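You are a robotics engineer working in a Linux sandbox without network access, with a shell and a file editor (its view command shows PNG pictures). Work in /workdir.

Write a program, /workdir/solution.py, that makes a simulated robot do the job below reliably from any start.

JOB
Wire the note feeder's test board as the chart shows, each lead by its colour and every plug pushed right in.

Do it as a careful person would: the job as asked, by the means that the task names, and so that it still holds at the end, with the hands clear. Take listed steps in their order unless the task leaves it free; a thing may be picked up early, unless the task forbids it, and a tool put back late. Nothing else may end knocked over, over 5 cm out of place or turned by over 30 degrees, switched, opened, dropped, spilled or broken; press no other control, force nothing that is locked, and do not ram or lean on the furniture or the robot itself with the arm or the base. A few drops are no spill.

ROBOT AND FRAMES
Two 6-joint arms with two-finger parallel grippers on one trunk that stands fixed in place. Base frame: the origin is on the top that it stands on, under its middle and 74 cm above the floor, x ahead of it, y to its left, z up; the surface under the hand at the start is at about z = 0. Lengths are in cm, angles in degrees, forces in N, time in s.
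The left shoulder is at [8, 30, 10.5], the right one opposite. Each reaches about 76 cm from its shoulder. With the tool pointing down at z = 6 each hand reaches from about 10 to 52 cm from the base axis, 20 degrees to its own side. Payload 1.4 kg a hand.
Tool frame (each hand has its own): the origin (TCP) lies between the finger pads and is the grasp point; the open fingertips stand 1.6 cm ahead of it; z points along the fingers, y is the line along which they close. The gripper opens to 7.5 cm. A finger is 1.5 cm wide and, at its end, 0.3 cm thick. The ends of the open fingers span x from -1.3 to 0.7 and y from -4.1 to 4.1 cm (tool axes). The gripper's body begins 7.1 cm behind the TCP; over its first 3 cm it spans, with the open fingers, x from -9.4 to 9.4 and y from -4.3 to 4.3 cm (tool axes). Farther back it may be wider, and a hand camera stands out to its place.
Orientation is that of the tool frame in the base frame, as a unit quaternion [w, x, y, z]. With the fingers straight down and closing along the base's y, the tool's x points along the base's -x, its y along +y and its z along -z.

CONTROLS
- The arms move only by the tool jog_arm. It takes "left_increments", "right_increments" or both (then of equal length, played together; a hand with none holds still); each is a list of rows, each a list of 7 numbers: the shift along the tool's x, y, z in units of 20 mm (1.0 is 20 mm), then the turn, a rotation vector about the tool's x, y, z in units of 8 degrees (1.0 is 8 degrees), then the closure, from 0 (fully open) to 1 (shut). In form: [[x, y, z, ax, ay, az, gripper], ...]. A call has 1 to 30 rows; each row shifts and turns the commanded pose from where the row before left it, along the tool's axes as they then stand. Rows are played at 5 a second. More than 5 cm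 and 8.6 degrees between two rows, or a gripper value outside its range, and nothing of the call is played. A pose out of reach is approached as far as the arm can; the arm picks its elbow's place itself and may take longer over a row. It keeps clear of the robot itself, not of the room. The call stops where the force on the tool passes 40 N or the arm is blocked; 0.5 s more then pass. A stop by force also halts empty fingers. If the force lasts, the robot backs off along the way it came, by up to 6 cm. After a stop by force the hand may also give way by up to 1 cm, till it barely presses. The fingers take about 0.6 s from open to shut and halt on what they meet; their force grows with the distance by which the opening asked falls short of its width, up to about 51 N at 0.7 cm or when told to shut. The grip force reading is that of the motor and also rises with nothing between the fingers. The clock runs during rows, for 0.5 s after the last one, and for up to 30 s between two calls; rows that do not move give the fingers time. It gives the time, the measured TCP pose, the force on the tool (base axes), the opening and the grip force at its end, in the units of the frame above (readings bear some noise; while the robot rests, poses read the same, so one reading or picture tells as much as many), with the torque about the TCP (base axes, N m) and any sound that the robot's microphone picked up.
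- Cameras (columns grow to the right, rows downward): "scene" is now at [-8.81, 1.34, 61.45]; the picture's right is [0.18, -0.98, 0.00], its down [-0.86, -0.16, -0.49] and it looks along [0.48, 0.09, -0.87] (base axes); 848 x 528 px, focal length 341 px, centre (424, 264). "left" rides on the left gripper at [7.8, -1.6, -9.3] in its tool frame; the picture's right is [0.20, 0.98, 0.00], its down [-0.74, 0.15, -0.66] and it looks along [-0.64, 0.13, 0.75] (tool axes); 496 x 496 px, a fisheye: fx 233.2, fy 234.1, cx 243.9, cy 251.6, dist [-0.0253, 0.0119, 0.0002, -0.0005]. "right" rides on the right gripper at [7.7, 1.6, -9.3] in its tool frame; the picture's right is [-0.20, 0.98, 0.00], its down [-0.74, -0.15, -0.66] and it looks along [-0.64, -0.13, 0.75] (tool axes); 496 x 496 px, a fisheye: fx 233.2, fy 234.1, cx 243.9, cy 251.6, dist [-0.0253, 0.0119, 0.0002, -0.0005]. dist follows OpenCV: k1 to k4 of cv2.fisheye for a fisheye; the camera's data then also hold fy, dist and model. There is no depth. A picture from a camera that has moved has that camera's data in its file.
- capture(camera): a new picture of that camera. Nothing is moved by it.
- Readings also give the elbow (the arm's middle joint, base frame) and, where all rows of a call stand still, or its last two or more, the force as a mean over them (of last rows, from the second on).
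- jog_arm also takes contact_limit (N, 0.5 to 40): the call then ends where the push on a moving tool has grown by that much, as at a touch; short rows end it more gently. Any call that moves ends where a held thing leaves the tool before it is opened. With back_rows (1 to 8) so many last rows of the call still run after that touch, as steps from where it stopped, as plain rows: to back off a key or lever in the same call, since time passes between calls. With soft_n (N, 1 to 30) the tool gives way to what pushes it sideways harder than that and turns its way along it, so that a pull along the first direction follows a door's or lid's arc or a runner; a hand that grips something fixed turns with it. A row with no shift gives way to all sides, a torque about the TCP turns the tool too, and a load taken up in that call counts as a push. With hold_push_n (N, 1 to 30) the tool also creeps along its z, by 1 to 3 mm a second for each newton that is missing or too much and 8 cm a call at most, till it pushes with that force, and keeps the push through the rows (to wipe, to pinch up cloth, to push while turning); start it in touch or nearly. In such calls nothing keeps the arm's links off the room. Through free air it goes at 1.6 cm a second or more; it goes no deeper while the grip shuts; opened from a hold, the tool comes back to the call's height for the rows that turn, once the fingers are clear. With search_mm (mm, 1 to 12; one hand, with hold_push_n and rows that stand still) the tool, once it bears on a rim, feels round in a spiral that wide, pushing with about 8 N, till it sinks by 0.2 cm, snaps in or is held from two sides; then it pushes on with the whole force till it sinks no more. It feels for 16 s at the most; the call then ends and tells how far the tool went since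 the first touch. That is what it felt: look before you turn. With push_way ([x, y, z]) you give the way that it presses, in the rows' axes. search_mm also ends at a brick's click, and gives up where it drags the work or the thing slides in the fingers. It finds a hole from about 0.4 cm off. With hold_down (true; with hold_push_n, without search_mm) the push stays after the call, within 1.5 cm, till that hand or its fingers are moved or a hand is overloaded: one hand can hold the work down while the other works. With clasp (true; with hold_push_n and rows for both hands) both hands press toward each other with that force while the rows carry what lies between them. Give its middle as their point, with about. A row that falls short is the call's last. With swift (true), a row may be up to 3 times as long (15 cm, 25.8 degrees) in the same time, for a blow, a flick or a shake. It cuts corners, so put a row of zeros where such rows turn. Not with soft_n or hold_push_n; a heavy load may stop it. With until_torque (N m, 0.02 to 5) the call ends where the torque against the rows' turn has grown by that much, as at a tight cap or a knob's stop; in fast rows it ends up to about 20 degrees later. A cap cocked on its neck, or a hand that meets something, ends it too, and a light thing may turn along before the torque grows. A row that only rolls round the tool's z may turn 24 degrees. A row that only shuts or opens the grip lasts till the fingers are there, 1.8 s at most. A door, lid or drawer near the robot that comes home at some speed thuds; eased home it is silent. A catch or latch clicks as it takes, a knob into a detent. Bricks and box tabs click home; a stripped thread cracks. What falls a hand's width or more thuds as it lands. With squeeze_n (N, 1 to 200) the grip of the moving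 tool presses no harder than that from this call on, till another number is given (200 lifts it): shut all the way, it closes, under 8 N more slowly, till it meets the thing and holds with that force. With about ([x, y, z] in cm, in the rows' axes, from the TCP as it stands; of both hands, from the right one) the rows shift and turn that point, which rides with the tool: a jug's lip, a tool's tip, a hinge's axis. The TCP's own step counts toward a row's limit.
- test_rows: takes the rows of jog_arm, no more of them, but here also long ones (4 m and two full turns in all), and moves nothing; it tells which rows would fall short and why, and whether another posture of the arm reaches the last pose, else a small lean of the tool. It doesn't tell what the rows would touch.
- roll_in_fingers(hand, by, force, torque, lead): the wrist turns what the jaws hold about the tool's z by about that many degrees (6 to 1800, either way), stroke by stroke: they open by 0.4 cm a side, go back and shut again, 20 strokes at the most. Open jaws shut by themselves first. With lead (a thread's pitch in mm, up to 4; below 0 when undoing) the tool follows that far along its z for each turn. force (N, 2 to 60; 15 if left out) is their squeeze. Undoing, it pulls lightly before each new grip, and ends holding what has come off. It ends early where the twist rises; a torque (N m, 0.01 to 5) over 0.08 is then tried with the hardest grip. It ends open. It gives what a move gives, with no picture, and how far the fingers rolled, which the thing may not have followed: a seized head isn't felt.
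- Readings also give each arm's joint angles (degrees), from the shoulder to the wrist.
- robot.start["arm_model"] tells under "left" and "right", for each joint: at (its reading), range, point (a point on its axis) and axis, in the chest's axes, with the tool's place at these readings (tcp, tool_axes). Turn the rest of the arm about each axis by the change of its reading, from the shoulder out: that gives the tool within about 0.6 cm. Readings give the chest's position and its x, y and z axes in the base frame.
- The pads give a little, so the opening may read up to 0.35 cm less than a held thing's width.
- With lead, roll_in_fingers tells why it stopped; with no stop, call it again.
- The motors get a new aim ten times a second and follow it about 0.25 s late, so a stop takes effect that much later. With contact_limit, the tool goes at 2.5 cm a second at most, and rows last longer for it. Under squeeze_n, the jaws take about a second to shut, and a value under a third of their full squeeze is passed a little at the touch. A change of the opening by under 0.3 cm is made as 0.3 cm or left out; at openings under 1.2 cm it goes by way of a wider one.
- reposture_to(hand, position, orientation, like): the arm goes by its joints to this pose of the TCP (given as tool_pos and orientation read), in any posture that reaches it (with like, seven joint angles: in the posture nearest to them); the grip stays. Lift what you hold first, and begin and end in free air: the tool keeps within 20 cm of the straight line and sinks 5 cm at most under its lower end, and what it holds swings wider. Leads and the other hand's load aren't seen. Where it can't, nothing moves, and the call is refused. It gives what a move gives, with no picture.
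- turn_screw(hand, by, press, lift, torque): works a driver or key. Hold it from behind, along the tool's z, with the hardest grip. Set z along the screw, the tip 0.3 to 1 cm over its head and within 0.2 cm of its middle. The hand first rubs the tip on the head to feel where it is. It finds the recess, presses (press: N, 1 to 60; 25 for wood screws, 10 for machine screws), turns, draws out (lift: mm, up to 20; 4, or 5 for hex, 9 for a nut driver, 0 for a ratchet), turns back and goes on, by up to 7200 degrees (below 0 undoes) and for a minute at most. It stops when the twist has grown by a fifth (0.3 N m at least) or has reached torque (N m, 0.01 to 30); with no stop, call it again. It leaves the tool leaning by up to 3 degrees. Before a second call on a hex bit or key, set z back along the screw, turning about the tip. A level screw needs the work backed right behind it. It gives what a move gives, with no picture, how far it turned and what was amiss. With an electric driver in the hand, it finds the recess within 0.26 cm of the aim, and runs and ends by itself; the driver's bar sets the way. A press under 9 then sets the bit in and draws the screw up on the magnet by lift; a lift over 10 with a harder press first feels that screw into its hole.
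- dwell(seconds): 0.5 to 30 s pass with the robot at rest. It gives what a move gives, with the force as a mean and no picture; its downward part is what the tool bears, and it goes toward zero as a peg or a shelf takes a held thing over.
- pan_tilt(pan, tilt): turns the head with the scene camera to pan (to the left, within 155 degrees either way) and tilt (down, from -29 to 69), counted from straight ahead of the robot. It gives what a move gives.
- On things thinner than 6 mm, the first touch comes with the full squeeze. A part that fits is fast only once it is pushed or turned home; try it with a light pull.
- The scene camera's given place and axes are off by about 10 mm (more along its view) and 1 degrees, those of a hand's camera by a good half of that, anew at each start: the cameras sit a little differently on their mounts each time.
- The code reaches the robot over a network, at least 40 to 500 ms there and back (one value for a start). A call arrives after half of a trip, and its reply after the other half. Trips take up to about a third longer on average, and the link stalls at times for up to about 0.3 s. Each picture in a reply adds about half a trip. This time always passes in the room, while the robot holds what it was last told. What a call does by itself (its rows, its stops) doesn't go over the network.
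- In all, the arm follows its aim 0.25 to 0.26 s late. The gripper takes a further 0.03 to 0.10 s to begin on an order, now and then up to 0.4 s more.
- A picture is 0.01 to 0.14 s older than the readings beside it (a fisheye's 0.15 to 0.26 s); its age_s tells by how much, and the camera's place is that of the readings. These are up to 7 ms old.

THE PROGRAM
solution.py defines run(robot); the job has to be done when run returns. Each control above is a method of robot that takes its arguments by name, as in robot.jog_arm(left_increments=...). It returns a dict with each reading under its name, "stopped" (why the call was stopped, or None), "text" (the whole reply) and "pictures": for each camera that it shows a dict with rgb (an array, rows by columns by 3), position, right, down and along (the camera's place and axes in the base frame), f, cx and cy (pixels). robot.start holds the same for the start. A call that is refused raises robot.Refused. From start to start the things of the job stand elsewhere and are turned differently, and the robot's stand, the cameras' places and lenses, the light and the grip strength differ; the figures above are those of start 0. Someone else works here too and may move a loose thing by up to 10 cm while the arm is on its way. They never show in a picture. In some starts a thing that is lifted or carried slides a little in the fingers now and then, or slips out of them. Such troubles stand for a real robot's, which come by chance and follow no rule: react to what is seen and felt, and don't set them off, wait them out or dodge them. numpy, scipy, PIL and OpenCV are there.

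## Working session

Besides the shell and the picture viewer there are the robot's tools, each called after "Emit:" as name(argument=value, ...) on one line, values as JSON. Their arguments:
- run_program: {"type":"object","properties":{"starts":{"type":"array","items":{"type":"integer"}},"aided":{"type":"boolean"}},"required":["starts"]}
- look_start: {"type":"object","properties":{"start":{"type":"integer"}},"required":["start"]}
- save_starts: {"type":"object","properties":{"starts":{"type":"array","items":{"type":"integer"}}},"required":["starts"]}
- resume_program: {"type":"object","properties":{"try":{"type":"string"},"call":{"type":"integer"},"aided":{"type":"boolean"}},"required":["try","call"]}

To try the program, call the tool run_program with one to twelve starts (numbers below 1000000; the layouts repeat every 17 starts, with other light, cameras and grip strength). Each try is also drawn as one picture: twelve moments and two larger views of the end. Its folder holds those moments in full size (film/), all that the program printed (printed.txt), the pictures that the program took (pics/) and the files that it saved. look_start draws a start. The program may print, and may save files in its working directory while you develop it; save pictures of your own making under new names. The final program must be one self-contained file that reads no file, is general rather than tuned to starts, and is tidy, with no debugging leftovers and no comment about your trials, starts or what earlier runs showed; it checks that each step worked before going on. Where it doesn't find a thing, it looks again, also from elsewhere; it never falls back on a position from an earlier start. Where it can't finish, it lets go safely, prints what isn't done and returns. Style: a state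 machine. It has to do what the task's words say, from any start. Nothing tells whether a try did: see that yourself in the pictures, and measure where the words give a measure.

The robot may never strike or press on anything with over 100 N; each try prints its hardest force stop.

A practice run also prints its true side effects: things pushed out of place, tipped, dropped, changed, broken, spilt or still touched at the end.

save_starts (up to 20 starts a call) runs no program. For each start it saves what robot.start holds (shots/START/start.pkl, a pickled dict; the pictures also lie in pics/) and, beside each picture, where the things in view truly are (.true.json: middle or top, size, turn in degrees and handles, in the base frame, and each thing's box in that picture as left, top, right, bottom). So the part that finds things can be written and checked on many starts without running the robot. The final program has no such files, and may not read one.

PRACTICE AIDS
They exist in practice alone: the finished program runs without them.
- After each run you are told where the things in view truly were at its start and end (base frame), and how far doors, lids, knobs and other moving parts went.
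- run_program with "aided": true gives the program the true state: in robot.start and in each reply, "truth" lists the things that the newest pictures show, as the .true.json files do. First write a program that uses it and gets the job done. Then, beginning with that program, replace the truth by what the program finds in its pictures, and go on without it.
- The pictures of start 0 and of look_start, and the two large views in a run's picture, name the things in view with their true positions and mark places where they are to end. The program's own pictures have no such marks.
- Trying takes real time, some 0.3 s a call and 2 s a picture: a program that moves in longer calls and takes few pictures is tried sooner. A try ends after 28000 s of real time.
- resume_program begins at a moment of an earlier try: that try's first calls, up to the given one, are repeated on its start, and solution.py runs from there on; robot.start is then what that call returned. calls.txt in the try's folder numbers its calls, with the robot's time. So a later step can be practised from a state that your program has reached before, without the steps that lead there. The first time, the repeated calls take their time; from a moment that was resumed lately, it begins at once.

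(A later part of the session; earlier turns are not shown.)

```bash
cd /workdir; cat src/c_view.py src/d_board.py src/e_room.py
```

```text
# ----------------------------------------------------------------------------------- cameras

TABLE_COLOUR = np.array([4.65, 0.0, 0.18])        # in the terms of View.logs, under plain light


class View:
    """A picture with its camera; a hand camera's pose comes from the arm's calibration."""

    def __init__(self, picture, arm=None):
        self.rgb = picture["rgb"]
        self.focal = np.array([picture["f"], picture.get("fy", picture["f"])])
        self.centre = np.array([picture["cx"], picture["cy"]])
        self.dist = picture["dist"] if picture.get("model") == "fisheye" else None
        self.p = np.array(picture["position"], float)
        self.R = Rotation.from_matrix(np.column_stack([picture[k] for k in ("right", "down", "along")])).as_matrix()
        self.arm, self.cache = arm, {}
        self.tag = picture.get('tag')  #D
        if arm:
            tool = self.R @ arm.mount[1].T
            reading = arm.chain.inverse(self.p - tool @ arm.mount[0], tool, arm.reading)
            arm.track(arm.reading if reading is None else reading)
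            self.q, self.width = arm.q, arm.width
            self.update()

    def update(self):
        self.p, self.R = self.arm.camera_pose(self.q)

    def bend(self, angle):
        return 1 + sum(k * angle ** (2 * i + 2) for i, k in enumerate(self.dist))

    def project(self, points):
        local = (points - self.p) @ self.R
        if self.dist is None:
            return local[..., :2] / np.maximum(local[..., 2:], 1e-3) * self.focal + self.centre
        radius = np.maximum(np.linalg.norm(local[..., :2], axis=-1, keepdims=True), 1e-9)
        angle = np.minimum(np.arctan2(radius, local[..., 2:]), 1.5)
        return local[..., :2] / radius * angle * self.bend(angle) * self.focal + self.centre

    def ray(self, pixels):
        flat = (np.asarray(pixels, float) - self.centre) / self.focal
        if self.dist is None:
            return unit(np.concatenate([flat, np.ones_like(flat[..., :1])], -1)) @ self.R.T
        radius = np.maximum(np.linalg.norm(flat, axis=-1, keepdims=True), 1e-9)
        angle = radius
        for _ in range(5):
            angle = radius / self.bend(angle)
        return np.concatenate([flat / radius * np.sin(angle), np.cos(angle)], -1) @ self.R.T

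    def hit(self, pixels, z):
        """Where the rays through these pixels meet the level z."""
        ray = self.ray(pixels)
        return self.p + ray * (z - self.p[2]) / ray[..., 2:]

    def sample(self, image, points):
        where = self.project(points).astype(np.float32)
        return cv2.remap(image, where[..., 0], where[..., 1], cv2.INTER_LINEAR)

    def level(self, image, centre, reach, step):
        """The image as seen from above on the level of centre; rows run along y, columns along x."""
        return self.sample(image, level_grid(centre, reach, step))

    def cached(self, key, make):
        if key not in self.cache:
            self.cache[key] = make()
        return self.cache[key]

    def logs(self):
        """Log brightness of green, and the log ratios red to green and green to blue."""
        def make():
            red, green, blue = cv2.split(np.log(cv2.GaussianBlur(self.rgb.astype(np.float32), (0, 0), 0.6) + 8))
            return np.array([green, red - green, green - blue]) - np.float32(self.arm.cast if self.arm else 0).reshape(-1, 1, 1)
        return self.cached("logs", make)

    def colour_cast(self):
        """How far the table, the least red of the large things in view, is from its plain colour."""
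        logs = self.logs()[:, self.clear() > 0]
        logs = logs[:, (logs[0] > 4) & (logs[2] > -0.05)]
        return np.median(logs[:, logs[1] < np.percentile(logs[1], 3) + 0.07], 1) - TABLE_COLOUR

    def hue(self, colour):
        """For each pixel, from 0 to 1, how much it has this lead colour."""
        def make():
            level, rg, gb = self.logs()
            if colour == "red":
                return ramp(rg - 0.5 * gb, 0.15, 0.75)
            if colour == "yellow":
                return ramp(gb - np.abs(rg), 0.38, 1.1)
            if colour == "blue":
                return ramp(-rg - gb, -0.1, 0.6)
            not_green = cv2.GaussianBlur(rg - 0.42 * gb, (0, 0), 0.7)
            return ramp(not_green, -0.04, 0.03) * ramp(level, 4.65, 4.2) * ramp(np.hypot(rg - 0.12, gb - 0.17), 0.36, 0.22)
        return self.cached(colour, make)

    def edges(self):
        """At twice the size, the colour gradient's products xx, xy and yy, as shares of the strongest nearby."""
        def make():
            large = cv2.GaussianBlur(cv2.resize(self.rgb.astype(np.float32), None, fx=2, fy=2, interpolation=cv2.INTER_CUBIC), (0, 0), 1.0)
            dy, dx = np.gradient(large, axis=(0, 1))
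            products = np.dstack([(a * b).sum(2) for a, b in ((dx, dx), (dx, dy), (dy, dy))])
            return products / (cv2.dilate(products[..., 0] + products[..., 2], np.ones((5, 5))) + 8)[..., None]
        return self.cached("edges", make)

    def crosses(self, points, solid, margin, until):
        """Whether the lines of sight to these points enter the convex solid before that share of their length."""
        faces = ConvexHull(solid).equations
        rate = (points - self.p) @ faces[:, :3].T
        share = (margin - faces[:, :3] @ self.p - faces[:, 3]) / np.where(rate == 0, 1e-9, rate)
        return np.where(rate < 0, share, 0.0).max(1) < np.where(rate < 0, until, share).min(1).clip(None, until)

    def own_solids(self):
        p, R = self.arm.pose(self.q)
        return [p + solid @ R.T for solid in gripper_solids(self.width)]

    def sees(self, points, screens=()):
        """Whether these points lie in the picture, hidden neither by the camera's own hand nor by the screens."""
        free = np.linalg.norm(self.project(points) - self.centre, axis=1) < 0.49 * self.rgb.shape[1]
        for solids, margin in ((self.own_solids(), 0.0), (screens, 0.1)):
            for solid in solids:
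                free &= ~self.crosses(points, solid, margin, 0.98)
        return free

    def hidden(self, solids, border=0):
        """Mask of the pixels that these convex solids cover, widened by so many pixels."""
        mask = np.zeros(self.rgb.shape[:2], np.uint8)
        for corners in solids:
            edges = np.array([np.linspace(a, b, 5) for a, b in itertools.combinations(corners, 2)])
            cv2.fillConvexPoly(mask, cv2.convexHull(self.project(edges.reshape(-1, 3)).round().astype(np.int32)), 1)
        return cv2.dilate(mask, np.ones((2 * border + 1, 2 * border + 1), np.uint8))

    def clear(self):
        """1 where the picture shows the room, 0 on the camera's own gripper and outside its lens."""
        def make():
            if self.arm is None:
                return np.ones(self.rgb.shape[:2], np.float32)
            own = self.hidden(self.own_solids(), 1)
            rows, columns = np.indices(own.shape)
            lens = np.hypot(columns - self.centre[0], rows - self.centre[1]) < 0.495 * own.shape[1]
            return (lens & (own == 0)).astype(np.float32)
        return self.cached("clear", make)


def level_grid(centre, reach, step):
    ticks = np.arange(-round(reach / step), round(reach / step) + 1) * step
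    x, y = np.meshgrid(ticks, ticks)
    return centre + np.stack([x, y, 0 * x], -1)


def peak(scores):
    """Row and column of the highest score, to a fraction of a cell; None at the border."""
    j, i = np.unravel_index(scores.argmax(), scores.shape)
    if not (0 < j < scores.shape[0] - 1 and 0 < i < scores.shape[1] - 1):
        return None
    lines = scores[j - 1:j + 2, i], scores[j, i - 1:i + 2]
    return np.array([j, i]) + [(a - c) / min(2 * (a + c - 2 * b), -1e-9) for a, b, c in lines]


# --------------------------------------------------------------------------- board and chart

BOARD_HALF = np.array([18.0, 10.5])
BOARD_TOP = 2.7
BLOCK_HALF = np.array([5.15, 1.3])
BLOCK_TOP = 4.7
BLOCKS = [(u, v) for v in (3, -3) for u in (-9, 9)]
SOCKETS = {"BATTERY +": (-11, 3), "BATTERY -": (-7, 3), "MOTOR -": (7, 3), "MOTOR +": (11, 3),
           "SWITCH IN": (-11, -3), "SWITCH OUT": (-7, -3), "BUTTON IN": (7, -3), "BUTTON OUT": (11, -3)}
RING_RADIUS = 0.62
COLOURS = ("red", "yellow", "black", "blue")


class Board:
    """The board's pose: u runs to its right, v to its far side."""

    def __init__(self, x, y, yaw):
        self.centre, self.yaw = np.array([x, y, 0.0]), yaw
        self.axes = np.column_stack([heading(yaw), heading(yaw + 90), UP])

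    def point(self, u, v, z=0.0):
        return self.centre + self.axes @ (u, v, z)

    def local(self, points):
        return (points - self.centre) @ self.axes

    def socket(self, name):
        return self.point(*SOCKETS[name], BLOCK_TOP)

    def fitted(self, view, rings):
        """This pose set right by the socket rings that the view shows at these pixels."""
        def misses(change):
            board = Board(*(np.r_[self.centre[:2], self.yaw] + change))
            return np.concatenate([change / 8] + [board.socket(name) - view.hit(rings[name], BLOCK_TOP) for name in rings])

        return Board(*(np.r_[self.centre[:2], self.yaw] + least_squares(misses, np.zeros(3)).x))

    def beyond(self, points):
        """How far points lie outside the board's outline; below 0 over the board."""
        return (np.abs(self.local(points)[..., :2]) - BOARD_HALF).max(-1)

    def beyond_blocks(self, points):
        local = self.local(points)[..., None, :2]
        return (np.abs(local - BLOCKS) - BLOCK_HALF).max(-1).min(-1)


def locate_board(view, centre, reach, yaws):
    """Match the orange top and the four white blocks; gives the best pose and a score up to 1."""
    step, half = 0.3, 23.1
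    _, rg, gb = view.logs()
    warmth = np.clip(rg + gb, 0.05, 0.9)
    seen = view.level(warmth, centre, reach + 15, 1.0)[view.level(view.clear(), centre, reach + 15, 1.0) > 0.9]
    if seen.size < 100:
        return None, 0.0
    divide = seen.mean()
    for _ in range(5):
        divide = (seen[seen >= divide].mean() + seen[seen <= divide].mean()) / 2
    orange = np.clip((warmth - divide) / (0.3 * divide), -1, 1) * view.clear()
    maps = [view.level(orange, at_height(centre, z), reach + half, step) for z in (BOARD_TOP, BLOCK_TOP)]
    grid, best = level_grid(np.zeros(3), half, step), (-1.0, None)
    for yaw in yaws:
        board = Board(0, 0, yaw)
        edge, block = board.beyond(grid), board.beyond_blocks(grid)
        score = 0
        for image, (plus, minus) in zip(maps, (((edge < 0) & (edge > -2), (edge > 0) & (edge < 2)),
                                               ((block > 0.3) & (block < 1.8), block < 0))):
            pattern = (plus / plus.sum() - minus / minus.sum()).astype(np.float32)
            score = score + cv2.matchTemplate(image, pattern, cv2.TM_CCORR) / 4
        j, i = np.unravel_index(score.argmax(), score.shape)
        if score[j, i] > best[0]:
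            x, y, _ = level_grid(centre, reach, step)[j, i]
            best = float(score[j, i]), Board(x, y, yaw)
    return best[1], best[0]


def find_ring(view, where, reach):
    """The pixel of the socket ring within reach of this place, or None."""
    step, half = 0.04, 0.88
    radius = np.linalg.norm(level_grid(np.zeros(3), half, step), axis=-1)
    pattern = ramp(radius, RING_RADIUS - 0.06, RING_RADIUS + 0.06).astype(np.float32)
    green = view.level(view.rgb[..., 1].astype(np.float32), where, reach + half, step)
    scores = cv2.matchTemplate(green, pattern, cv2.TM_CCOEFF_NORMED)
    cell = peak(scores)
    if cell is None or scores.max() < 0.75:
        return None
    point = where + step * np.r_[cell[::-1] - scores.shape[0] // 2, 0]
    return view.project(point) if view.level(view.clear(), point, half, 0.2).min() > 0.5 else None


def find_rings(view, board, reach, names=SOCKETS):
    found = {name: find_ring(view, board.socket(name), reach) for name in names}
    return {name: pixel for name, pixel in found.items() if pixel is not None}


def fingertip_points(view):
    p, R = view.arm.pose(view.q)
    return p + np.array([FINGER_APEX + (0, side * (view.width / 2 + APEX_INSET), 0) for side in (-1, 1)]) @ R.T


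def find_fingertips(views):
    """Pixels of the two fingertips, which stay dark and in place while the room behind them changes."""
    bright = np.percentile([view.rgb[..., 1] for view in views], 80, axis=0).astype(np.float32)
    left, top = views[0].project(fingertip_points(views[0])).mean(0).round().astype(int) - (95, 40)
    window = cv2.resize(bright[top:top + 75, left:left + 190], None, fx=4, fy=4, interpolation=cv2.INTER_CUBIC)
    labels, _ = ndimage.label(window < (np.percentile(window[-40:], 10) + np.percentile(window, 60)) / 2)
    found, sizes = np.unique(labels[-1][labels[-1] > 0], return_counts=True)
    if len(found) < 2:
        return None
    tips = []
    for label in found[np.argsort(sizes)[-2:]]:
        rows, columns = np.nonzero(labels == label)
        tips.append((columns[rows <= rows.min() + 5].mean(), rows.min()))
    return (np.array(sorted(tips)) - 1.5) / 4 + (left, top)


def calibrate(arm, sightings, fingertips, board, move_board):
    """Fit the arm's errors (and the board's pose) to the rings seen; gives the board and the misses in pixels."""
    count, first = len(arm.errors), sightings[0][0]

    def unpack(x):
        arm.errors = x[:count] * arm.SPREAD
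        return Board(*(np.r_[board.centre[:2], board.yaw] + x[count:])) if move_board else board

    def misses(x):
        placed, out = unpack(x), []
        for view, rings in sightings:
            view.update()
            out.append(view.project(np.array([placed.socket(name) for name in rings])) - list(rings.values()))
        return np.vstack(out)

    def residuals(x):
        miss = misses(x) / 0.7
        tips = (first.project(fingertip_points(first)) - fingertips) / 0.2
        return np.r_[(miss / (1 + (miss ** 2).sum(1, keepdims=True) / 6) ** 0.3).ravel(), tips.ravel(), x[:count]]

    x = least_squares(residuals, np.r_[arm.errors / arm.SPREAD, np.zeros(3 * move_board)], max_nfev=25).x
    return unpack(x), np.linalg.norm(misses(x), axis=1)


def fit_arm(arm, views, board, move_board):
    """Calibrate the arm from these views of the board; gives the board's pose."""
    fingertips = find_fingertips(views)
    rough = [locate_board(view, board.centre, 6, board.yaw + np.arange(-8, 9, 2))[0] for view in views]
    rings = [find_rings(view, pose, 1.5) if pose else {} for view, pose in zip(views, rough)]
    for least in (4, 2, 2):
        sightings = [(view, seen) for view, seen in zip(views, rings) if len(seen) >= least]
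        if fingertips is None or len(sightings) < len(views) / 2:
            raise Setback(f"the {arm.name} camera did not show enough of the sockets and its fingertips")
        board, misses = calibrate(arm, sightings, fingertips, board, move_board)
        for view in views:
            view.update()
        rings = [find_rings(view, board, 0.5) for view in views]
    note("  calibrated", arm.name, len(sightings), len(misses), np.sqrt(np.mean(misses ** 2)), arm.errors)  #D
    if len(sightings) < 0.75 * len(views) or np.median(misses) > 1.2:
        raise Setback(f"the {arm.name} camera's views of the sockets do not agree")
    return board


def read_chart(view):
    """The sockets of each lead's colour and the pose of the chart's foot, or None."""
    level, rg, gb = view.logs()
    discs = np.float32([[(0.502 + u / 36, 0.5 - v / 12.8) for u, v in SOCKETS.values()]])
    for warmth in np.arange(0.3, 0.75, 0.05):
        for outline in cv2.findContours(np.uint8(rg + gb > warmth), cv2.RETR_LIST, cv2.CHAIN_APPROX_SIMPLE)[0]:
            hull = cv2.convexHull(outline)
            panel = np.float32(cv2.approxPolyDP(hull, 0.02 * cv2.arcLength(hull, True), True)[:, 0])
            if len(panel) != 4 or cv2.contourArea(outline) < max(4000, 0.9 * cv2.contourArea(panel)):
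                continue
            panel = panel if cv2.contourArea(panel, True) > 0 else panel[::-1]
            panel = np.roll(panel, -panel.sum(1).argmin(), 0)
            to_picture = cv2.getPerspectiveTransform(np.float32([(0, 0), (1, 0), (1, 1), (0, 1)]), panel)
            wiring = {colour: [] for colour in COLOURS}
            for name, (x, y) in zip(SOCKETS, cv2.perspectiveTransform(discs, to_picture)[0].round().astype(int)):
                shares = {colour: view.hue(colour)[y, x] for colour in COLOURS if colour != "black"}
                shares["black"] = 0.5 * (level[y, x] < np.median(level[y - 8:y + 9, x - 8:x + 9]) - 0.5)
                if max(shares.values()) >= 0.5:
                    wiring[max(shares, key=shares.get)].append(name)
            if all(len(ends) == 2 for ends in wiring.values()):
                right, left = view.hit(panel[2:], 1.4)
                return wiring, Board(*(left + right)[:2] / 2, yaw_of(right - left))
    return None


# -------------------------------------------------------------------------- room and travel

# What stands on the board, as (u, v, half size along u, half size along v, top).
FIXTURES = ([(0, 0, *BOARD_HALF, BOARD_TOP), (-8.3, 7.7, 3, 2.2, 5), (7.8, 7.7, 4, 2.2, 6.1),
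             (-8.3, -7.5, 2, 1.8, 5), (8, -7.5, 2, 2, 5)]
            + [(u, v, *BLOCK_HALF, BLOCK_TOP) for u, v in BLOCKS])
FIXTURE_COLOURS = [("blue", "black"), ("yellow", "black"), ("red", "black"), ("black",)]
SEATED_TOP = 8.4
CORD_TOP = 12.0
LEASH = 21.0                                      # how far a cord may span between the bends at its two plugs


class Room:
    """What the hands have to keep clear of, and ways for them to travel."""

    def __init__(self, board, chart, arms):
        self.board, self.chart, self.arms = board, chart, arms
        self.posts = [(np.zeros(2), 6.0, 70.0)] + [(arm.base[:2], 7.0, 21.0) for arm in arms]
        self.seated = {}                          # socket name: colour of the plug in it
        self.leash = None                         # where the held plug's cord is anchored, if it is
        self.random = np.random.default_rng(0)

    def fixed_clearance(self, points):
        """Distance from each point to the chart, the walls and the robot's posts."""
        u, v, z = np.moveaxis(self.chart.local(points), -1, 0)
        gaps = [np.maximum(np.maximum(abs(u) - 22, 0.9 * (0.45 * z - v) - 1.5), z - 28), 17 - v, points[..., 1] - WALL]
        gaps += [np.maximum(np.linalg.norm(points[..., :2] - axis, axis=-1) - radius, z - top)
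                 for axis, radius, top in self.posts]
        return np.min(gaps, 0)

    def clearance(self, points, cords=False, but=None):
        """Distance from each point to the nearest obstacle, but for the plug in one socket; with cords, those too."""
        size = (2, 2, CORD_TOP) if cords else (0.6, 0.6, SEATED_TOP)
        plugs = [(*SOCKETS[name], *size) for name in self.seated if name != but]
        u, v, z = np.moveaxis(self.board.local(points), -1, 0)
        gaps = [np.maximum(np.maximum(abs(u - bu) - du, abs(v - bv) - dv), z - top)
                for bu, bv, du, dv, top in FIXTURES + plugs]
        return np.min([z, self.fixed_clearance(points), *gaps], 0)

    def anchor(self, colour):
        """Where the cord of this colour rises from a seated plug, if it does."""
        return next((at_height(self.board.socket(name), SEATED_TOP) for name, tint in self.seated.items() if tint == colour), None)

    def lookalikes(self, colour):
        """The fixtures and seated plugs that have this colour too, as solids."""
        boxes = [fixture for fixture, tints in zip(FIXTURES[1:], FIXTURE_COLOURS) if colour in tints]
        boxes += [(*SOCKETS[name], 0.7, 0.7, SEATED_TOP) for name, tint in self.seated.items() if tint == colour]
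        return [self.board.centre + box((u - du, u + du), (v - dv, v + dv), (BOARD_TOP, top)) @ self.board.axes.T
                for u, v, du, dv, top in boxes]

    def resting_place(self, eye, sight):
        """Where a plug seen along this line lies on the table, the board or a block; None if it is in their sides."""
        line = eye + np.outer((eye[2] - np.array([BLOCK_TOP, BOARD_TOP, 0]) - PLUG_RADIUS) / -sight[2], sight)
        level = 0 if self.board.beyond_blocks(line[0]) < 0 else 1 if self.board.beyond(line[1]) < 0 else 2
        return line[level] if self.clearance(np.linspace(eye, line[level], 40)).min() > 0.1 else None

    def may_lie_at(self, point, colour):
        """Whether a loose plug of this colour can be at this point."""
        anchor = self.anchor(colour)
        return (min(math.dist(point[:2], axis) for axis, _, _ in self.posts) > 11
                and (anchor is None or 2.5 < math.dist(point[:2], anchor[:2]) < CORD_LENGTH + 2))

    def rest_on_ground(self, plug):
        """Take in that a plug whose front is seen about as low as it can lie does lie there."""
        place, radius = (PLUG_TIP, 0.15) if plug.axis[2] < -0.3 else (PLUG_FACE, PLUG_RADIUS)
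        lowest = radius + (BOARD_TOP if self.board.beyond(plug.at(place)) < 0 else 0.0)
        return plug.learn(place, UP, lowest * UP, 0.1) if plug.at(place)[2] < lowest + 0.4 else plug

    def follow_board(self, view):
        """Whether this view shows that the board has been moved; if so, its new pose is taken over."""
        board = self.board
        seen, score = locate_board(view, board.centre, 13, board.yaw + np.arange(-30, 31, 1.5))
        _, unmoved = locate_board(view, board.centre, 0.6, board.yaw + np.arange(-1, 2))
        note("    board", score, unmoved, seen and board.local(seen.centre))  #D
        if score > max(0.35, 1.2 * unmoved + 0.03):
            self.board = seen.fitted(view, find_rings(view, seen, 0.9, set(SOCKETS) - set(self.seated)))
        return self.board is not board

    def cord_slack(self, arm, q, grasp):
        """By how much the cord of a plug in this grasp is neither taut nor wound round the fingers at these joint vectors.

        From a plug that is held from behind, the cord leaves between the fingers on the side away from the camera.
        """
        if self.leash is None or grasp is None:
            return np.full(q.shape[:-1], math.inf)
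        p, R = arm.pose(q)
        anchor = np.einsum("...i,...ij->...j", self.leash - p, R) - grasp.rear
        span = np.linalg.norm(anchor + 2 * R[..., 2, :] + 3 * grasp.axis, axis=-1)
        unwound = np.abs(anchor[..., 1]) + anchor @ (0.25 * grasp.axis - np.cross((0, 1, 0), grasp.axis)) - 1
        return np.minimum(LEASH - span, unwound if grasp.axis[2] > 0.7 else math.inf)

    def gap(self, arm, q, other_hand=None):
        """Distance of the hand from all else at these joint vectors; other_hand is a search tree of that one's outline."""
        points = arm.outline(q)
        gaps = self.clearance(points, cords=True)
        return (gaps if other_hand is None else np.minimum(gaps, other_hand.query(points, distance_upper_bound=9)[0])).min(-1)

    def route(self, arm, goal, gap):
        """Joint vectors by way of which the arm gets to goal with this gap all round and a slack cord, or None."""
        other_hand = cKDTree(next(other for other in self.arms if other is not arm).outline())
        ends = [(end, self.gap(arm, end, other_hand)) for end in (arm.q, goal)]
        least_slack = min(0.0, *(self.cord_slack(arm, end, arm.load) for end, _ in ends)) - 0.3

        def free(q):
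            wanted = np.min([np.abs(q - end).max(1) / 0.1 + there for end, there in ends], 0).clip(None, gap)
            return (self.gap(arm, q, other_hand) > wanted - 0.3) & (self.cord_slack(arm, q, arm.load) > least_slack)

        def passable(a, b):
            return free(np.linspace(a, b, 3 + int(np.abs(b - a).max() / 0.05))).all()

        if passable(arm.q, goal):
            return []
        trees = [[[arm.q]], [[goal]]]             # the ways known from either end
        for spread in np.linspace(0.08, 0.45, 12):
            stops = arm.q + self.random.uniform(0, 1, (400, 1)) * (goal - arm.q) + self.random.normal(0, spread, (400, 6))
            for stop in stops[(arm.chain.margin(stops) > 3) & free(stops)][:60]:
                ways = [min(tree, key=lambda way: math.dist(way[-1], stop) + 0.15 * len(way)) for tree in trees]
                joined = [passable(way[-1], stop) for way in ways]
                if all(joined):
                    path = [*ways[0], stop, *ways[1][::-1]]
                    for i in range(len(path) - 2, 0, -1):
                        if passable(path[i - 1], path[i + 1]):
                            del path[i]
                    return path[1:-1]
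                for tree, way in itertools.compress(zip(trees, ways), joined):
                    tree.append([*way, stop])
        return None

    def travel(self, arm, goal, **options):
        for gap in (2.5, 1.8, 1.2):
            via = self.route(arm, goal, gap)
            if via is not None:
                return arm.go(goal, via, **options)
        raise Setback(f"no free way for the {arm.name} arm")

    def viewpoints(self, arm, target, near, far, steepest=1.0):
        """Joint vectors that give the hand camera a free view of target, and the lines of sight."""
        low, high = np.radians([(-40, -40, 20, -40, 35, -112), (40, 75, 150, 84, 145, 112)])
        q = self.random.uniform(low, high, (50000, 6))
        q[:, 0] += math.radians(yaw_of(target - arm.base)) * arm.chain.axes[0, 2]
        p, R = arm.camera_pose(q)
        sight, distance = unit(target - p), np.linalg.norm(target - p, axis=1)
        local = np.einsum("ni,nij->nj", sight, R)
        good = (near < distance) & (distance < far) & (local[:, 1] < -0.25) & (local[:, 2] > cosd(42))
        good &= (-steepest < sight[:, 2]) & (sight[:, 2] < -0.55)
        q, sight = q[good][:400], sight[good][:400]
        good = (self.gap(arm, q) > 2.5) & (arm.chain.margin(q) > 3)
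        return q[good], sight[good]
```

```bash
cd /workdir; cat src/f_plug.py; sed -n 1,200p src/g_job.py
```

```text
# ------------------------------------------------------------------------------------- plugs

# Along a plug's axis, counted from the middle of its body toward the pin.
PLUG_TIP, PLUG_FACE, PLUG_SHOULDER, PLUG_REAR = 2.65, 1.25, -1.25, -2.35
PLUG_RADIUS = 0.6
CORD_LENGTH = 28.5

# Points of the outline: place on the axis, radius, angle from the side toward the pin's end, whether the body's colour ends there.
OUTLINE = np.array([(place, radius, angle if side else 180 - angle, coloured) for side in (0, 1) for place, radius, angle, coloured in
                    [(place, PLUG_RADIUS, 0, 1) for place in np.linspace(-1.05, 1.05, 7)]
                    + [(-1.55, 0.41, 0, 1), (-1.85, 0.36, 0, 1), (-2.15, 0.31, 0, 1), (-2.6, 0.18, 0, 1)]
                    + [(PLUG_FACE, PLUG_RADIUS - 0.02, angle, 1) for angle in (30, 42, 54, 66)]
                    + [(PLUG_SHOULDER, PLUG_RADIUS - 0.02, -28, 1)]
                    + [(1.75, 0.2, 0, 0), (1.95, 0.2, 0, 0), (2.15, 0.2, 0, 0), (2.35, 0.17, 0, 0), (2.55, 0.13, 0, 0),
                       (PLUG_TIP, 0.1, 75, 0)]])


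class Plug:
    """What is known of a plug's pose: middle of the body, way of the pin, and their covariance."""

    def __init__(self, centre, axis, shift=0.0, swing=0.0):
        self.centre, self.axis, self.doubt = np.array(centre, float), unit(axis), np.zeros((6, 6))
        self.quality = 0.0                        # how plainly its last picture showed it
        self.loosen(shift, swing)

    def at(self, place):
        return self.centre + place * self.axis

    @property
    def tip(self):
        return self.at(PLUG_TIP)

    @property
    def rear(self):
        return self.at(PLUG_REAR)

    def loosen(self, shift, swing, way=None):
        """Allow for a further shift (along way, if given) and a further swing in degrees."""
        self.doubt[:3, :3] += shift ** 2 * (np.eye(3) if way is None else np.outer(way, way))
        self.doubt[3:, 3:] += math.radians(swing) ** 2 * (np.eye(3) - np.outer(self.axis, self.axis))
        return self

    def out_of(self, p, R):
        """This pose, given in the frame p, R, as seen from outside it."""
        plug, both = Plug(p + R @ self.centre, R @ self.axis), np.kron(np.eye(2), R)
        plug.doubt = both @ self.doubt @ both.T
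        return plug

    def into(self, p, R):
        return self.out_of(-R.T @ p, R.T)

    def copy(self):
        return self.out_of(np.zeros(3), np.eye(3))

    def learn(self, place, way, point, error):
        """Take in that this place of the axis lies level with point, measured along way."""
        row = np.r_[way, place * way]
        gain = self.doubt @ row / (row @ self.doubt @ row + error ** 2)
        change = gain * (way @ (point - self.at(place)))
        self.centre, self.axis = self.centre + change[:3], unit(self.axis + change[3:])
        self.doubt = self.doubt - np.outer(gain, row @ self.doubt)
        return self

    def between_pads(self):
        """Take in that the body lies midway between the pads of the tool in whose frame it is given."""
        for place in (-1, 1):
            self.learn(place, np.array([0.0, 1, 0]), np.zeros(3), 0.05)
        return self

    def square_to(self, way):
        """Take in that the axis is square to this way, within a degree or so."""
        return self.learn(100.0, way, self.centre, 2.0)


def holding(grasp, centre, axis, closing, back=0.0):
    """The tool pose so far back from holding a plug as grasp at this centre and axis, with the pads closing that way."""
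    R = frame(axis, closing) @ frame(grasp.axis, np.array([0.0, 1, 0])).T
    return centre - R @ grasp.centre - back * R[:, 2], R


def outline(view, poses):
    """For each pose (centre and axis) the points of its outline in this view, and the outward way at each."""
    centres, axes = poses[:, None, :3], unit(poses[:, None, 3:])
    sight = unit(centres - view.p)
    across = unit(np.cross(axes, sight))
    along, rim, end_on = np.cross(sight, across), np.cross(axes, across), (axes * sight).sum(-1, keepdims=True)
    place, radius, angle, _ = OUTLINE.T[..., None]
    cos, sin = np.cos(np.radians(angle)), np.sin(np.radians(angle))
    points = centres + place * axes + radius * (cos * across + sin * np.sign(end_on) * rim)
    return points, unit(cos * (np.abs(end_on) + 0.15) * across + sin * along)


def exposed(view, pose, screens):
    """Which points of the outline neither the plug's own body nor a hand nor these solids hide."""
    points = outline(view, pose[None])[0][0]
    plug = Plug(pose[:3], pose[3:])
    sides = [unit(np.cross(plug.axis, plug.centre - view.p))]
    sides.append(np.cross(plug.axis, sides[0]))
    body = np.array([plug.at(place) + PLUG_RADIUS * (cosd(angle) * sides[0] + sind(angle) * sides[1])
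                     for place in (PLUG_FACE, PLUG_SHOULDER) for angle in range(0, 360, 30)])
    thin = OUTLINE[:, 1] < 0.5
    inner = points + 0.2 * (plug.at(OUTLINE[:, :1]) - points)
    return view.sees(inner, screens) & ~(thin & view.crosses(points, body, 0.05, 1.1))


def outline_fit(view, colour, poses):
    """For each pose and each point of its outline: the colour inside and outside, and the edge's strength."""
    points, ways = outline(view, poses)
    pixels = view.project(points)
    outward = unit(view.project(points + 0.05 * ways) - pixels)

    def read(image, *offsets):
        where = np.float32([pixels + offset * outward for offset in offsets])
        return np.mean([cv2.remap(image, w[..., 0], w[..., 1], cv2.INTER_LINEAR) for w in where], 0)

    hue, coloured = view.hue(colour), OUTLINE[:, 3]
    where = np.float32(2 * pixels + 0.5)
    xx, xy, yy = np.moveaxis(cv2.remap(view.edges(), where[..., 0], where[..., 1], cv2.INTER_LINEAR), -1, 0)
    x, y = outward[..., 0], outward[..., 1]
    return coloured * read(hue, -1.2, -3.0), coloured * read(hue, 1.6, 3.2), xx * x * x + 2 * xy * x * y + yy * y * y


def outline_scores(view, colour, poses, seen):
    inside, outside, edge = outline_fit(view, colour, poses)
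    return (inside - outside + 0.8 * edge) @ seen / len(OUTLINE)


def observe(view, colour, belief, screens=()):
    """The belief improved by this picture, or None if the plug is not seen there."""
    random = np.random.default_rng(0)
    start = np.r_[belief.centre, belief.axis]
    prior = belief.copy().loosen(0.08, 3).doubt + 1e-6 * np.eye(6)
    mean, spread, penalty = start, 1.5 * prior, np.linalg.inv(prior) / 120
    for count in [1500] + [300] * 9:
        seen = exposed(view, mean, screens)
        poses = random.multivariate_normal(mean, spread, count, method="eigh")
        scores = outline_scores(view, colour, poses, seen) - ((poses - start) @ penalty * (poses - start)).sum(1)
        best = poses[np.argsort(scores)[-30:]]
        mean, spread = best[-15:].mean(0), 0.75 * np.cov(best.T) + 0.25 * spread * (count < 1000)
    (inside,), (outside,), (edge,) = outline_fit(view, colour, mean[None])
    fit, belief, body = Plug(mean[:3], mean[3:]), belief.copy(), seen * OUTLINE[:, 3]
    filled, framed, sharp = (share @ body / max(body.sum(), 8) for share in (inside, inside - outside, edge))
    note("    observe", view.tag, colour, np.array([filled, framed, sharp]), int(seen.sum()), fit.centre - belief.centre, np.degrees(np.cross(belief.axis, fit.axis)))  #D
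    keep_fit(view, belief, fit, screens, colour, seen)  #D
    if filled * sharp < 0.1:
        return None
    for place, way, weight in zip(OUTLINE[:, 0], outline(view, mean[None])[1][0], seen * edge * (inside - outside + 0.5)):
        if weight > 0.1:
            belief.learn(place, way, fit.at(place), 0.08 / math.sqrt(weight))
    belief.quality = framed * sharp * min(1.0, seen.sum() / 30)
    return belief


def likeness(view, colour, poses):
    """How much each pose looks like a loose plug: its outline, a filled body, a cord behind and a bright pin ahead."""
    def along(image, first, last):
        return view.sample(image, poses[:, None, :3] + np.linspace(first, last, 6)[:, None] * poses[:, None, 3:]).mean(1)

    hue, level = view.hue(colour), view.logs()[0]
    gleam = ramp(along(level, 1.7, 2.5) - along(level, -1.1, 1.1), 0.0, 0.6)
    end_on = np.abs((unit(poses[:, :3] - view.p) * poses[:, 3:]).sum(1))
    return (outline_scores(view, colour, poses, np.ones(len(OUTLINE))) + 0.5 * along(hue, -1.1, 1.1) + 0.15 * gleam
            + 0.2 * along(hue, -2.4, -3.6) - 0.35 * along(hue, 2.7, 4.0) - ramp(end_on, 0.65, 1.0))


def spot_plugs(view, colour, room):
    """The loose plugs of this colour that lie in view, the plainest first."""
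    screens = room.lookalikes(colour)
    hue = view.hue(colour) * view.clear() * (1 - view.hidden(screens))
    thick = cv2.GaussianBlur(hue, (0, 0), 2.5) - 0.7 * cv2.GaussianBlur(hue, (0, 0), 10)
    rows, columns = np.nonzero((thick > 0.3) & (thick == ndimage.maximum_filter(thick, 13)))
    guesses = []
    for i in np.argsort(-thick[rows, columns])[:40]:
        sight = view.ray((columns[i], rows[i]))
        centre = room.resting_place(view.p, sight) if sight[2] < -0.6 else None
        if centre is not None and room.may_lie_at(centre, colour):
            poses = np.array([[*(centre + rise * sight / sight[2] + shift * axis), *axis]
                              for pitch, rise in ((0, 0), (-30, 0.9)) for yaw in range(0, 360, 10)
                              for axis in [heading(yaw, pitch)] for shift in np.arange(-0.8, 0.9, 0.2)])
            scores = likeness(view, colour, poses) + 0.15 * poses[:, 5]
            guesses.append((scores.max(), poses[scores.argmax()]))
    found = []
    for _, pose in sorted(guesses, key=lambda guess: -guess[0])[:6]:
        if all(math.dist(pose[:3], other.centre) > 1.0 for other in found):
            guess = Plug(pose[:3], pose[3:], 0.3, 14).loosen(0.5, 0, unit(pose[:3] - view.p))
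            plug = observe(view, colour, guess.learn(PLUG_FACE, UP, guess.at(PLUG_FACE), 0.1), screens)
            if plug and all(math.dist(plug.centre, other.centre) > 1.0 for other in found):
                plug.quality = likeness(view, colour, np.r_[plug.centre, plug.axis][None])[0]
                keep_cand(view, colour, plug, screens)  #D
                found.append(plug)
    return sorted((plug for plug in found if plug.quality > 1.2), key=lambda plug: -plug.quality)


# ----------------------------------------------------------------------------------- the job

def top_grasp(way, lean, pitch=0.0):
    """A plug with this pitch across the tips of a leaning hand, its pin toward the camera (way 1) or not (way -1)."""
    axis = np.array([way * cosd(lean - pitch), 0, sind(lean - pitch)])
    return Plug(np.array([-0.1, 0, 0.95 + 0.5 * abs(sind(lean))]) + 0.8 * axis, axis)


def from_above(plug, way, roll, grasp, back):
    """The tool pose so far back from this grasp of a lying plug, rolled about the plug by so many degrees."""
    closing = turn(plug.axis * math.radians(roll)) @ unit(np.cross(plug.axis, way * UP))
    return holding(grasp, plug.centre, plug.axis, closing, back)


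def pin_is_free(grasp):
    """Whether a hand that holds a plug like this leaves the other hand room to take the pin."""
    return grasp.axis[2] > sind(-5 if grasp.axis[0] < 0 else -17)


REAR_GRASP = Plug((0.19, 0, 1.2), (cosd(62), 0, sind(62)))
PIN_GRASP = Plug((0.42, 0, 3.28), (-sind(10), 0, -cosd(10)))
PICK_OPENING = 2.1
BODY_WIDTHS = (0.85, 1.3)                         # readings of a hand that has shut on a plug's body ...
PIN_WIDTHS = (0.1, 0.6)                           # ... and on its pin
PIN_LENGTH = PLUG_TIP - PLUG_FACE
HOME_GAP = 0.3                                    # a plug that is seen higher over its block is not home
FIRM_PUSH = 30                                    # N
MOST_SETBACKS, MOST_STEPS = 30, 400

# Places to search for plugs, in the board's frame.
SEARCH_PLACES = [(30, 3), (-30, 8), (42, 8), (0, 0), (28, -10), (-26, -6), (13, 0), (-13, 0), (28, 17),
                 (-40, 14), (46, -6), (0, 14), (0, -14), (-42, -2), (-26, 20), (56, 6), (42, 22)]

# Where to aim the pin in turn, from the hole's middle: away from the camera, and sideways.
PECKS = [(0, 0), (0, 0), (-0.1, 0), (0.1, 0), (-0.2, 0), (0, 0.1), (0, -0.1), (0.2, 0)]


class Job:
    """The state machine: each state is a method that returns the next one.

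    survey, calibrate and plan come once.  Each plug then goes through find, pick, present, clamp,
    regrasp, approach, insert, seat and check; inspect ends the job.  A setback leads to recover.
    """

    def __init__(self, robot):
        self.robot = robot
        self.left, self.right = Arm(robot, "left"), Arm(robot, "right")
        self.room = None
        self.wiring = {}                          # colour: its two sockets
        self.lying = {}                           # colour: its loose plugs as last seen
        self.todo = None                          # colours, one entry for each plug still to go in
        self.retakes = dict.fromkeys(SOCKETS, 0)  # how often the plug in each socket was taken hold of again
        self.home = set()                         # sockets whose plugs have been seen right in
        self.unchecked = list(SOCKETS)            # sockets that have yet to be looked at when all is in
        self.failures = 0                         # setbacks with the plug in work
        self.again = None                         # the state to try again with the plug still in the hand
        self.colour = self.socket = None          # the plug in work and where it is to go
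        self.plug = None                          # its pose in the world while it is clamped or stands
        self.trailing = None                      # where the lead's other plug lies, if that is loose too
        self.station = None                       # centre, axis and upward side of the plug at the handover
        self.closing = None                       # the line along which the left hand closes at the socket
        self.hole = None                          # the socket's middle as the left camera sees it

    def run(self):
        state, setbacks = self.survey, 0
        for _ in range(MOST_STEPS):
            note("STATE", state.__name__, self.colour, self.socket, "call", self.robot.n, "t", self.robot.clock)  #D
            checkpoint(self, state)  #D
            try:
                state = state()
            except (Setback, self.robot.Refused) as trouble:
                print(f"{state.__name__}: {trouble}")
                note("SETBACK", state.__name__, trouble)  #D
                state, setbacks, self.failures = self.recover, setbacks + 1, self.failures + 1
            if state is None or setbacks > MOST_SETBACKS:
                break
        self.finish()

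    # ---- things that many states do

    def other(self, arm):
        return self.right if arm is self.left else self.left

    def park(self, arm, withdraw=False):
        """Take the hand out of the way, unless it is there; with withdraw it first opens and draws back."""
        q = arm.chain.home + (0, -0.3, 0.15, 0, 0, 0)
        q[0] = math.radians(55 if arm is self.left else 0) * arm.chain.axes[0, 2]
        if self.room is None:
            arm.go(q)
        elif np.abs(arm.q - q).max() > 0.1:
            if withdraw:
                arm.let_go()
            self.room.travel(arm, q, speed=20.0, rest=0)

    def keeper(self):
        """The hand that holds the plug, if one does."""
        return next((arm for arm in (self.left, self.right) if arm.holds), None)

    def chance(self):
        """A random cost that grows with the setbacks, so that a step is not tried the same way for ever."""
        return self.room.random.uniform(0, self.failures)

    def sight(self, arm, plug, screens=()):
        """What is known of the plug after another look with this hand's camera."""
        seen = observe(arm.look(), self.colour, plug, screens)
        if seen is None:
            raise Setback(f"the {arm.name} camera does not show the {self.colour} plug where it was")
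        note("    belief", arm.name, seen.centre, seen.axis, "truth", true_plug(self, seen))  #D
        return seen

    def take_body(self, arm, plug):
        """Shut the hand on the body of this plug."""
        opening = arm.opening
        arm.grip(0.0)
        width = arm.width
        if not BODY_WIDTHS[0] < width < BODY_WIDTHS[1]:
            arm.grip(opening)
            raise Setback(f"the {arm.name} hand shut to {width:.1f} cm, not on a plug's body")
        arm.load = plug.into(*arm.pose()).loosen(0.12, 4).loosen(0.5, 10, np.array([0.0, 1, 0]))
        arm.load.between_pads()

    def check_load(self, arm):
        """See that the plug is still in the fingers, and how it sits; gives the picture."""
        arm.wait()
        if not BODY_WIDTHS[0] < arm.width < BODY_WIDTHS[1]:
            raise Setback(f"the {self.colour} plug is no longer in the {arm.name} hand")
        view = arm.look()
        beliefs = [arm.load.copy().loosen(shift, swing).between_pads() for shift, swing in ((0.1, 3), (0.5, 20))]
        near, wide = (observe(view, self.colour, belief.out_of(*arm.pose())) for belief in beliefs)
        seen = wide if near is None or wide and wide.quality > 1.3 * near.quality else near
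        if seen is None:
            raise Setback(f"the {self.colour} plug is not seen in the {arm.name} hand")
        arm.load = seen.into(*arm.pose())
        note("    load", arm.load.centre, yaw_of(arm.load.axis[[0, 2]]), arm.load.axis[1], "width", arm.width, "quality", near and near.quality, wide and wide.quality)  #D
        return view

    def crowding(self, place, reach):
        """How far the other loose leads come within reach of this place."""
        points = [plug.at(along) for colour in set(self.todo) - {self.colour}
                  for plug in self.lying.get(colour, []) for along in (1.5, 0, -1.5, -5, -9)]
        return max([0.0] + [reach - math.dist(place, point) for point in points])

    # ---- getting to know the place

    def survey(self):
        """Read the chart and find the board with the head's camera."""
        for arm in (self.left, self.right):
            arm.opening = 4.0
            self.park(arm)
        for pan, tilt in ((25, 50), (15, 55), (35, 45), (0, 50), (25, 62), (-25, 50)):
            self.robot.pan_tilt(pan=pan, tilt=tilt)
            view = View(self.robot.capture(camera="scene")["pictures"]["scene"])
            chart = read_chart(view)
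            board, score = locate_board(view, np.array([32.0, 15, 0]), 45, range(-180, 0, 3))
            if chart and score > 0.45:
                self.wiring, foot = chart
                self.room = Room(board, foot, (self.left, self.right))
                return self.calibrate
        raise Setback("the chart and the board are not both in view")

    def calibrate(self):
        """Look at the sockets from many postures with each hand, and fit the arms' errors to them."""
        room = self.room
        for arm, u, count in ((self.left, 0, 14), (self.right, 6, 12)):
            self.park(self.other(arm))
            arm.errors = np.zeros_like(arm.errors)
            postures, _ = room.viewpoints(arm, room.board.point(u, 0, BLOCK_TOP), 17, 33)
            if len(postures) < count:
                raise Setback(f"the {arm.name} hand has no view of the board")
            chosen = [postures[0]]
            while len(chosen) < count:
                apart = np.linalg.norm((postures[:, None] - chosen) * (2, 1, 1, 1, 1.5, 0.7), axis=2).min(1)
                chosen.append(postures[apart.argmax()])
            views = []
            while chosen:
                room.travel(arm, chosen.pop(np.abs(chosen - arm.q).max(1).argmin()), rest=3)
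                views.append(arm.look())
            seen_before = room.board.centre
            room.board = fit_arm(arm, views, room.board, arm is self.left)
            room.chart.centre += room.board.centre - seen_before
        return self.plan

    def look_over(self, place):
        """Look down on this place from a new viewpoint, with a hand that can; gives the loose plugs by colour."""
        room = self.room
        for steepness, arm in itertools.product((0.9, 0.7), (self.left, self.right)):
            postures, sights = room.viewpoints(arm, place, 19, 29)
            good = np.linalg.norm(arm.camera_pose(postures)[0] - arm.camera_pose(arm.q)[0], axis=1) > 6
            if (good & (sights[:, 2] < -steepness)).any():
                break
        else:
            return {}
        self.park(self.other(arm))
        room.travel(arm, postures[(np.abs(postures - arm.q).max(1) / 15 + sights[:, 2] - good).argmin()], rest=3)
        view, found = arm.look(), {}
        room.follow_board(view)
        for colour in set(self.todo or self.wiring):
            plugs = [plug.loosen(1.0, 0, unit(plug.centre - view.p)) for plug in spot_plugs(view, colour, room)]
            if plugs:
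                found[colour] = plugs
```

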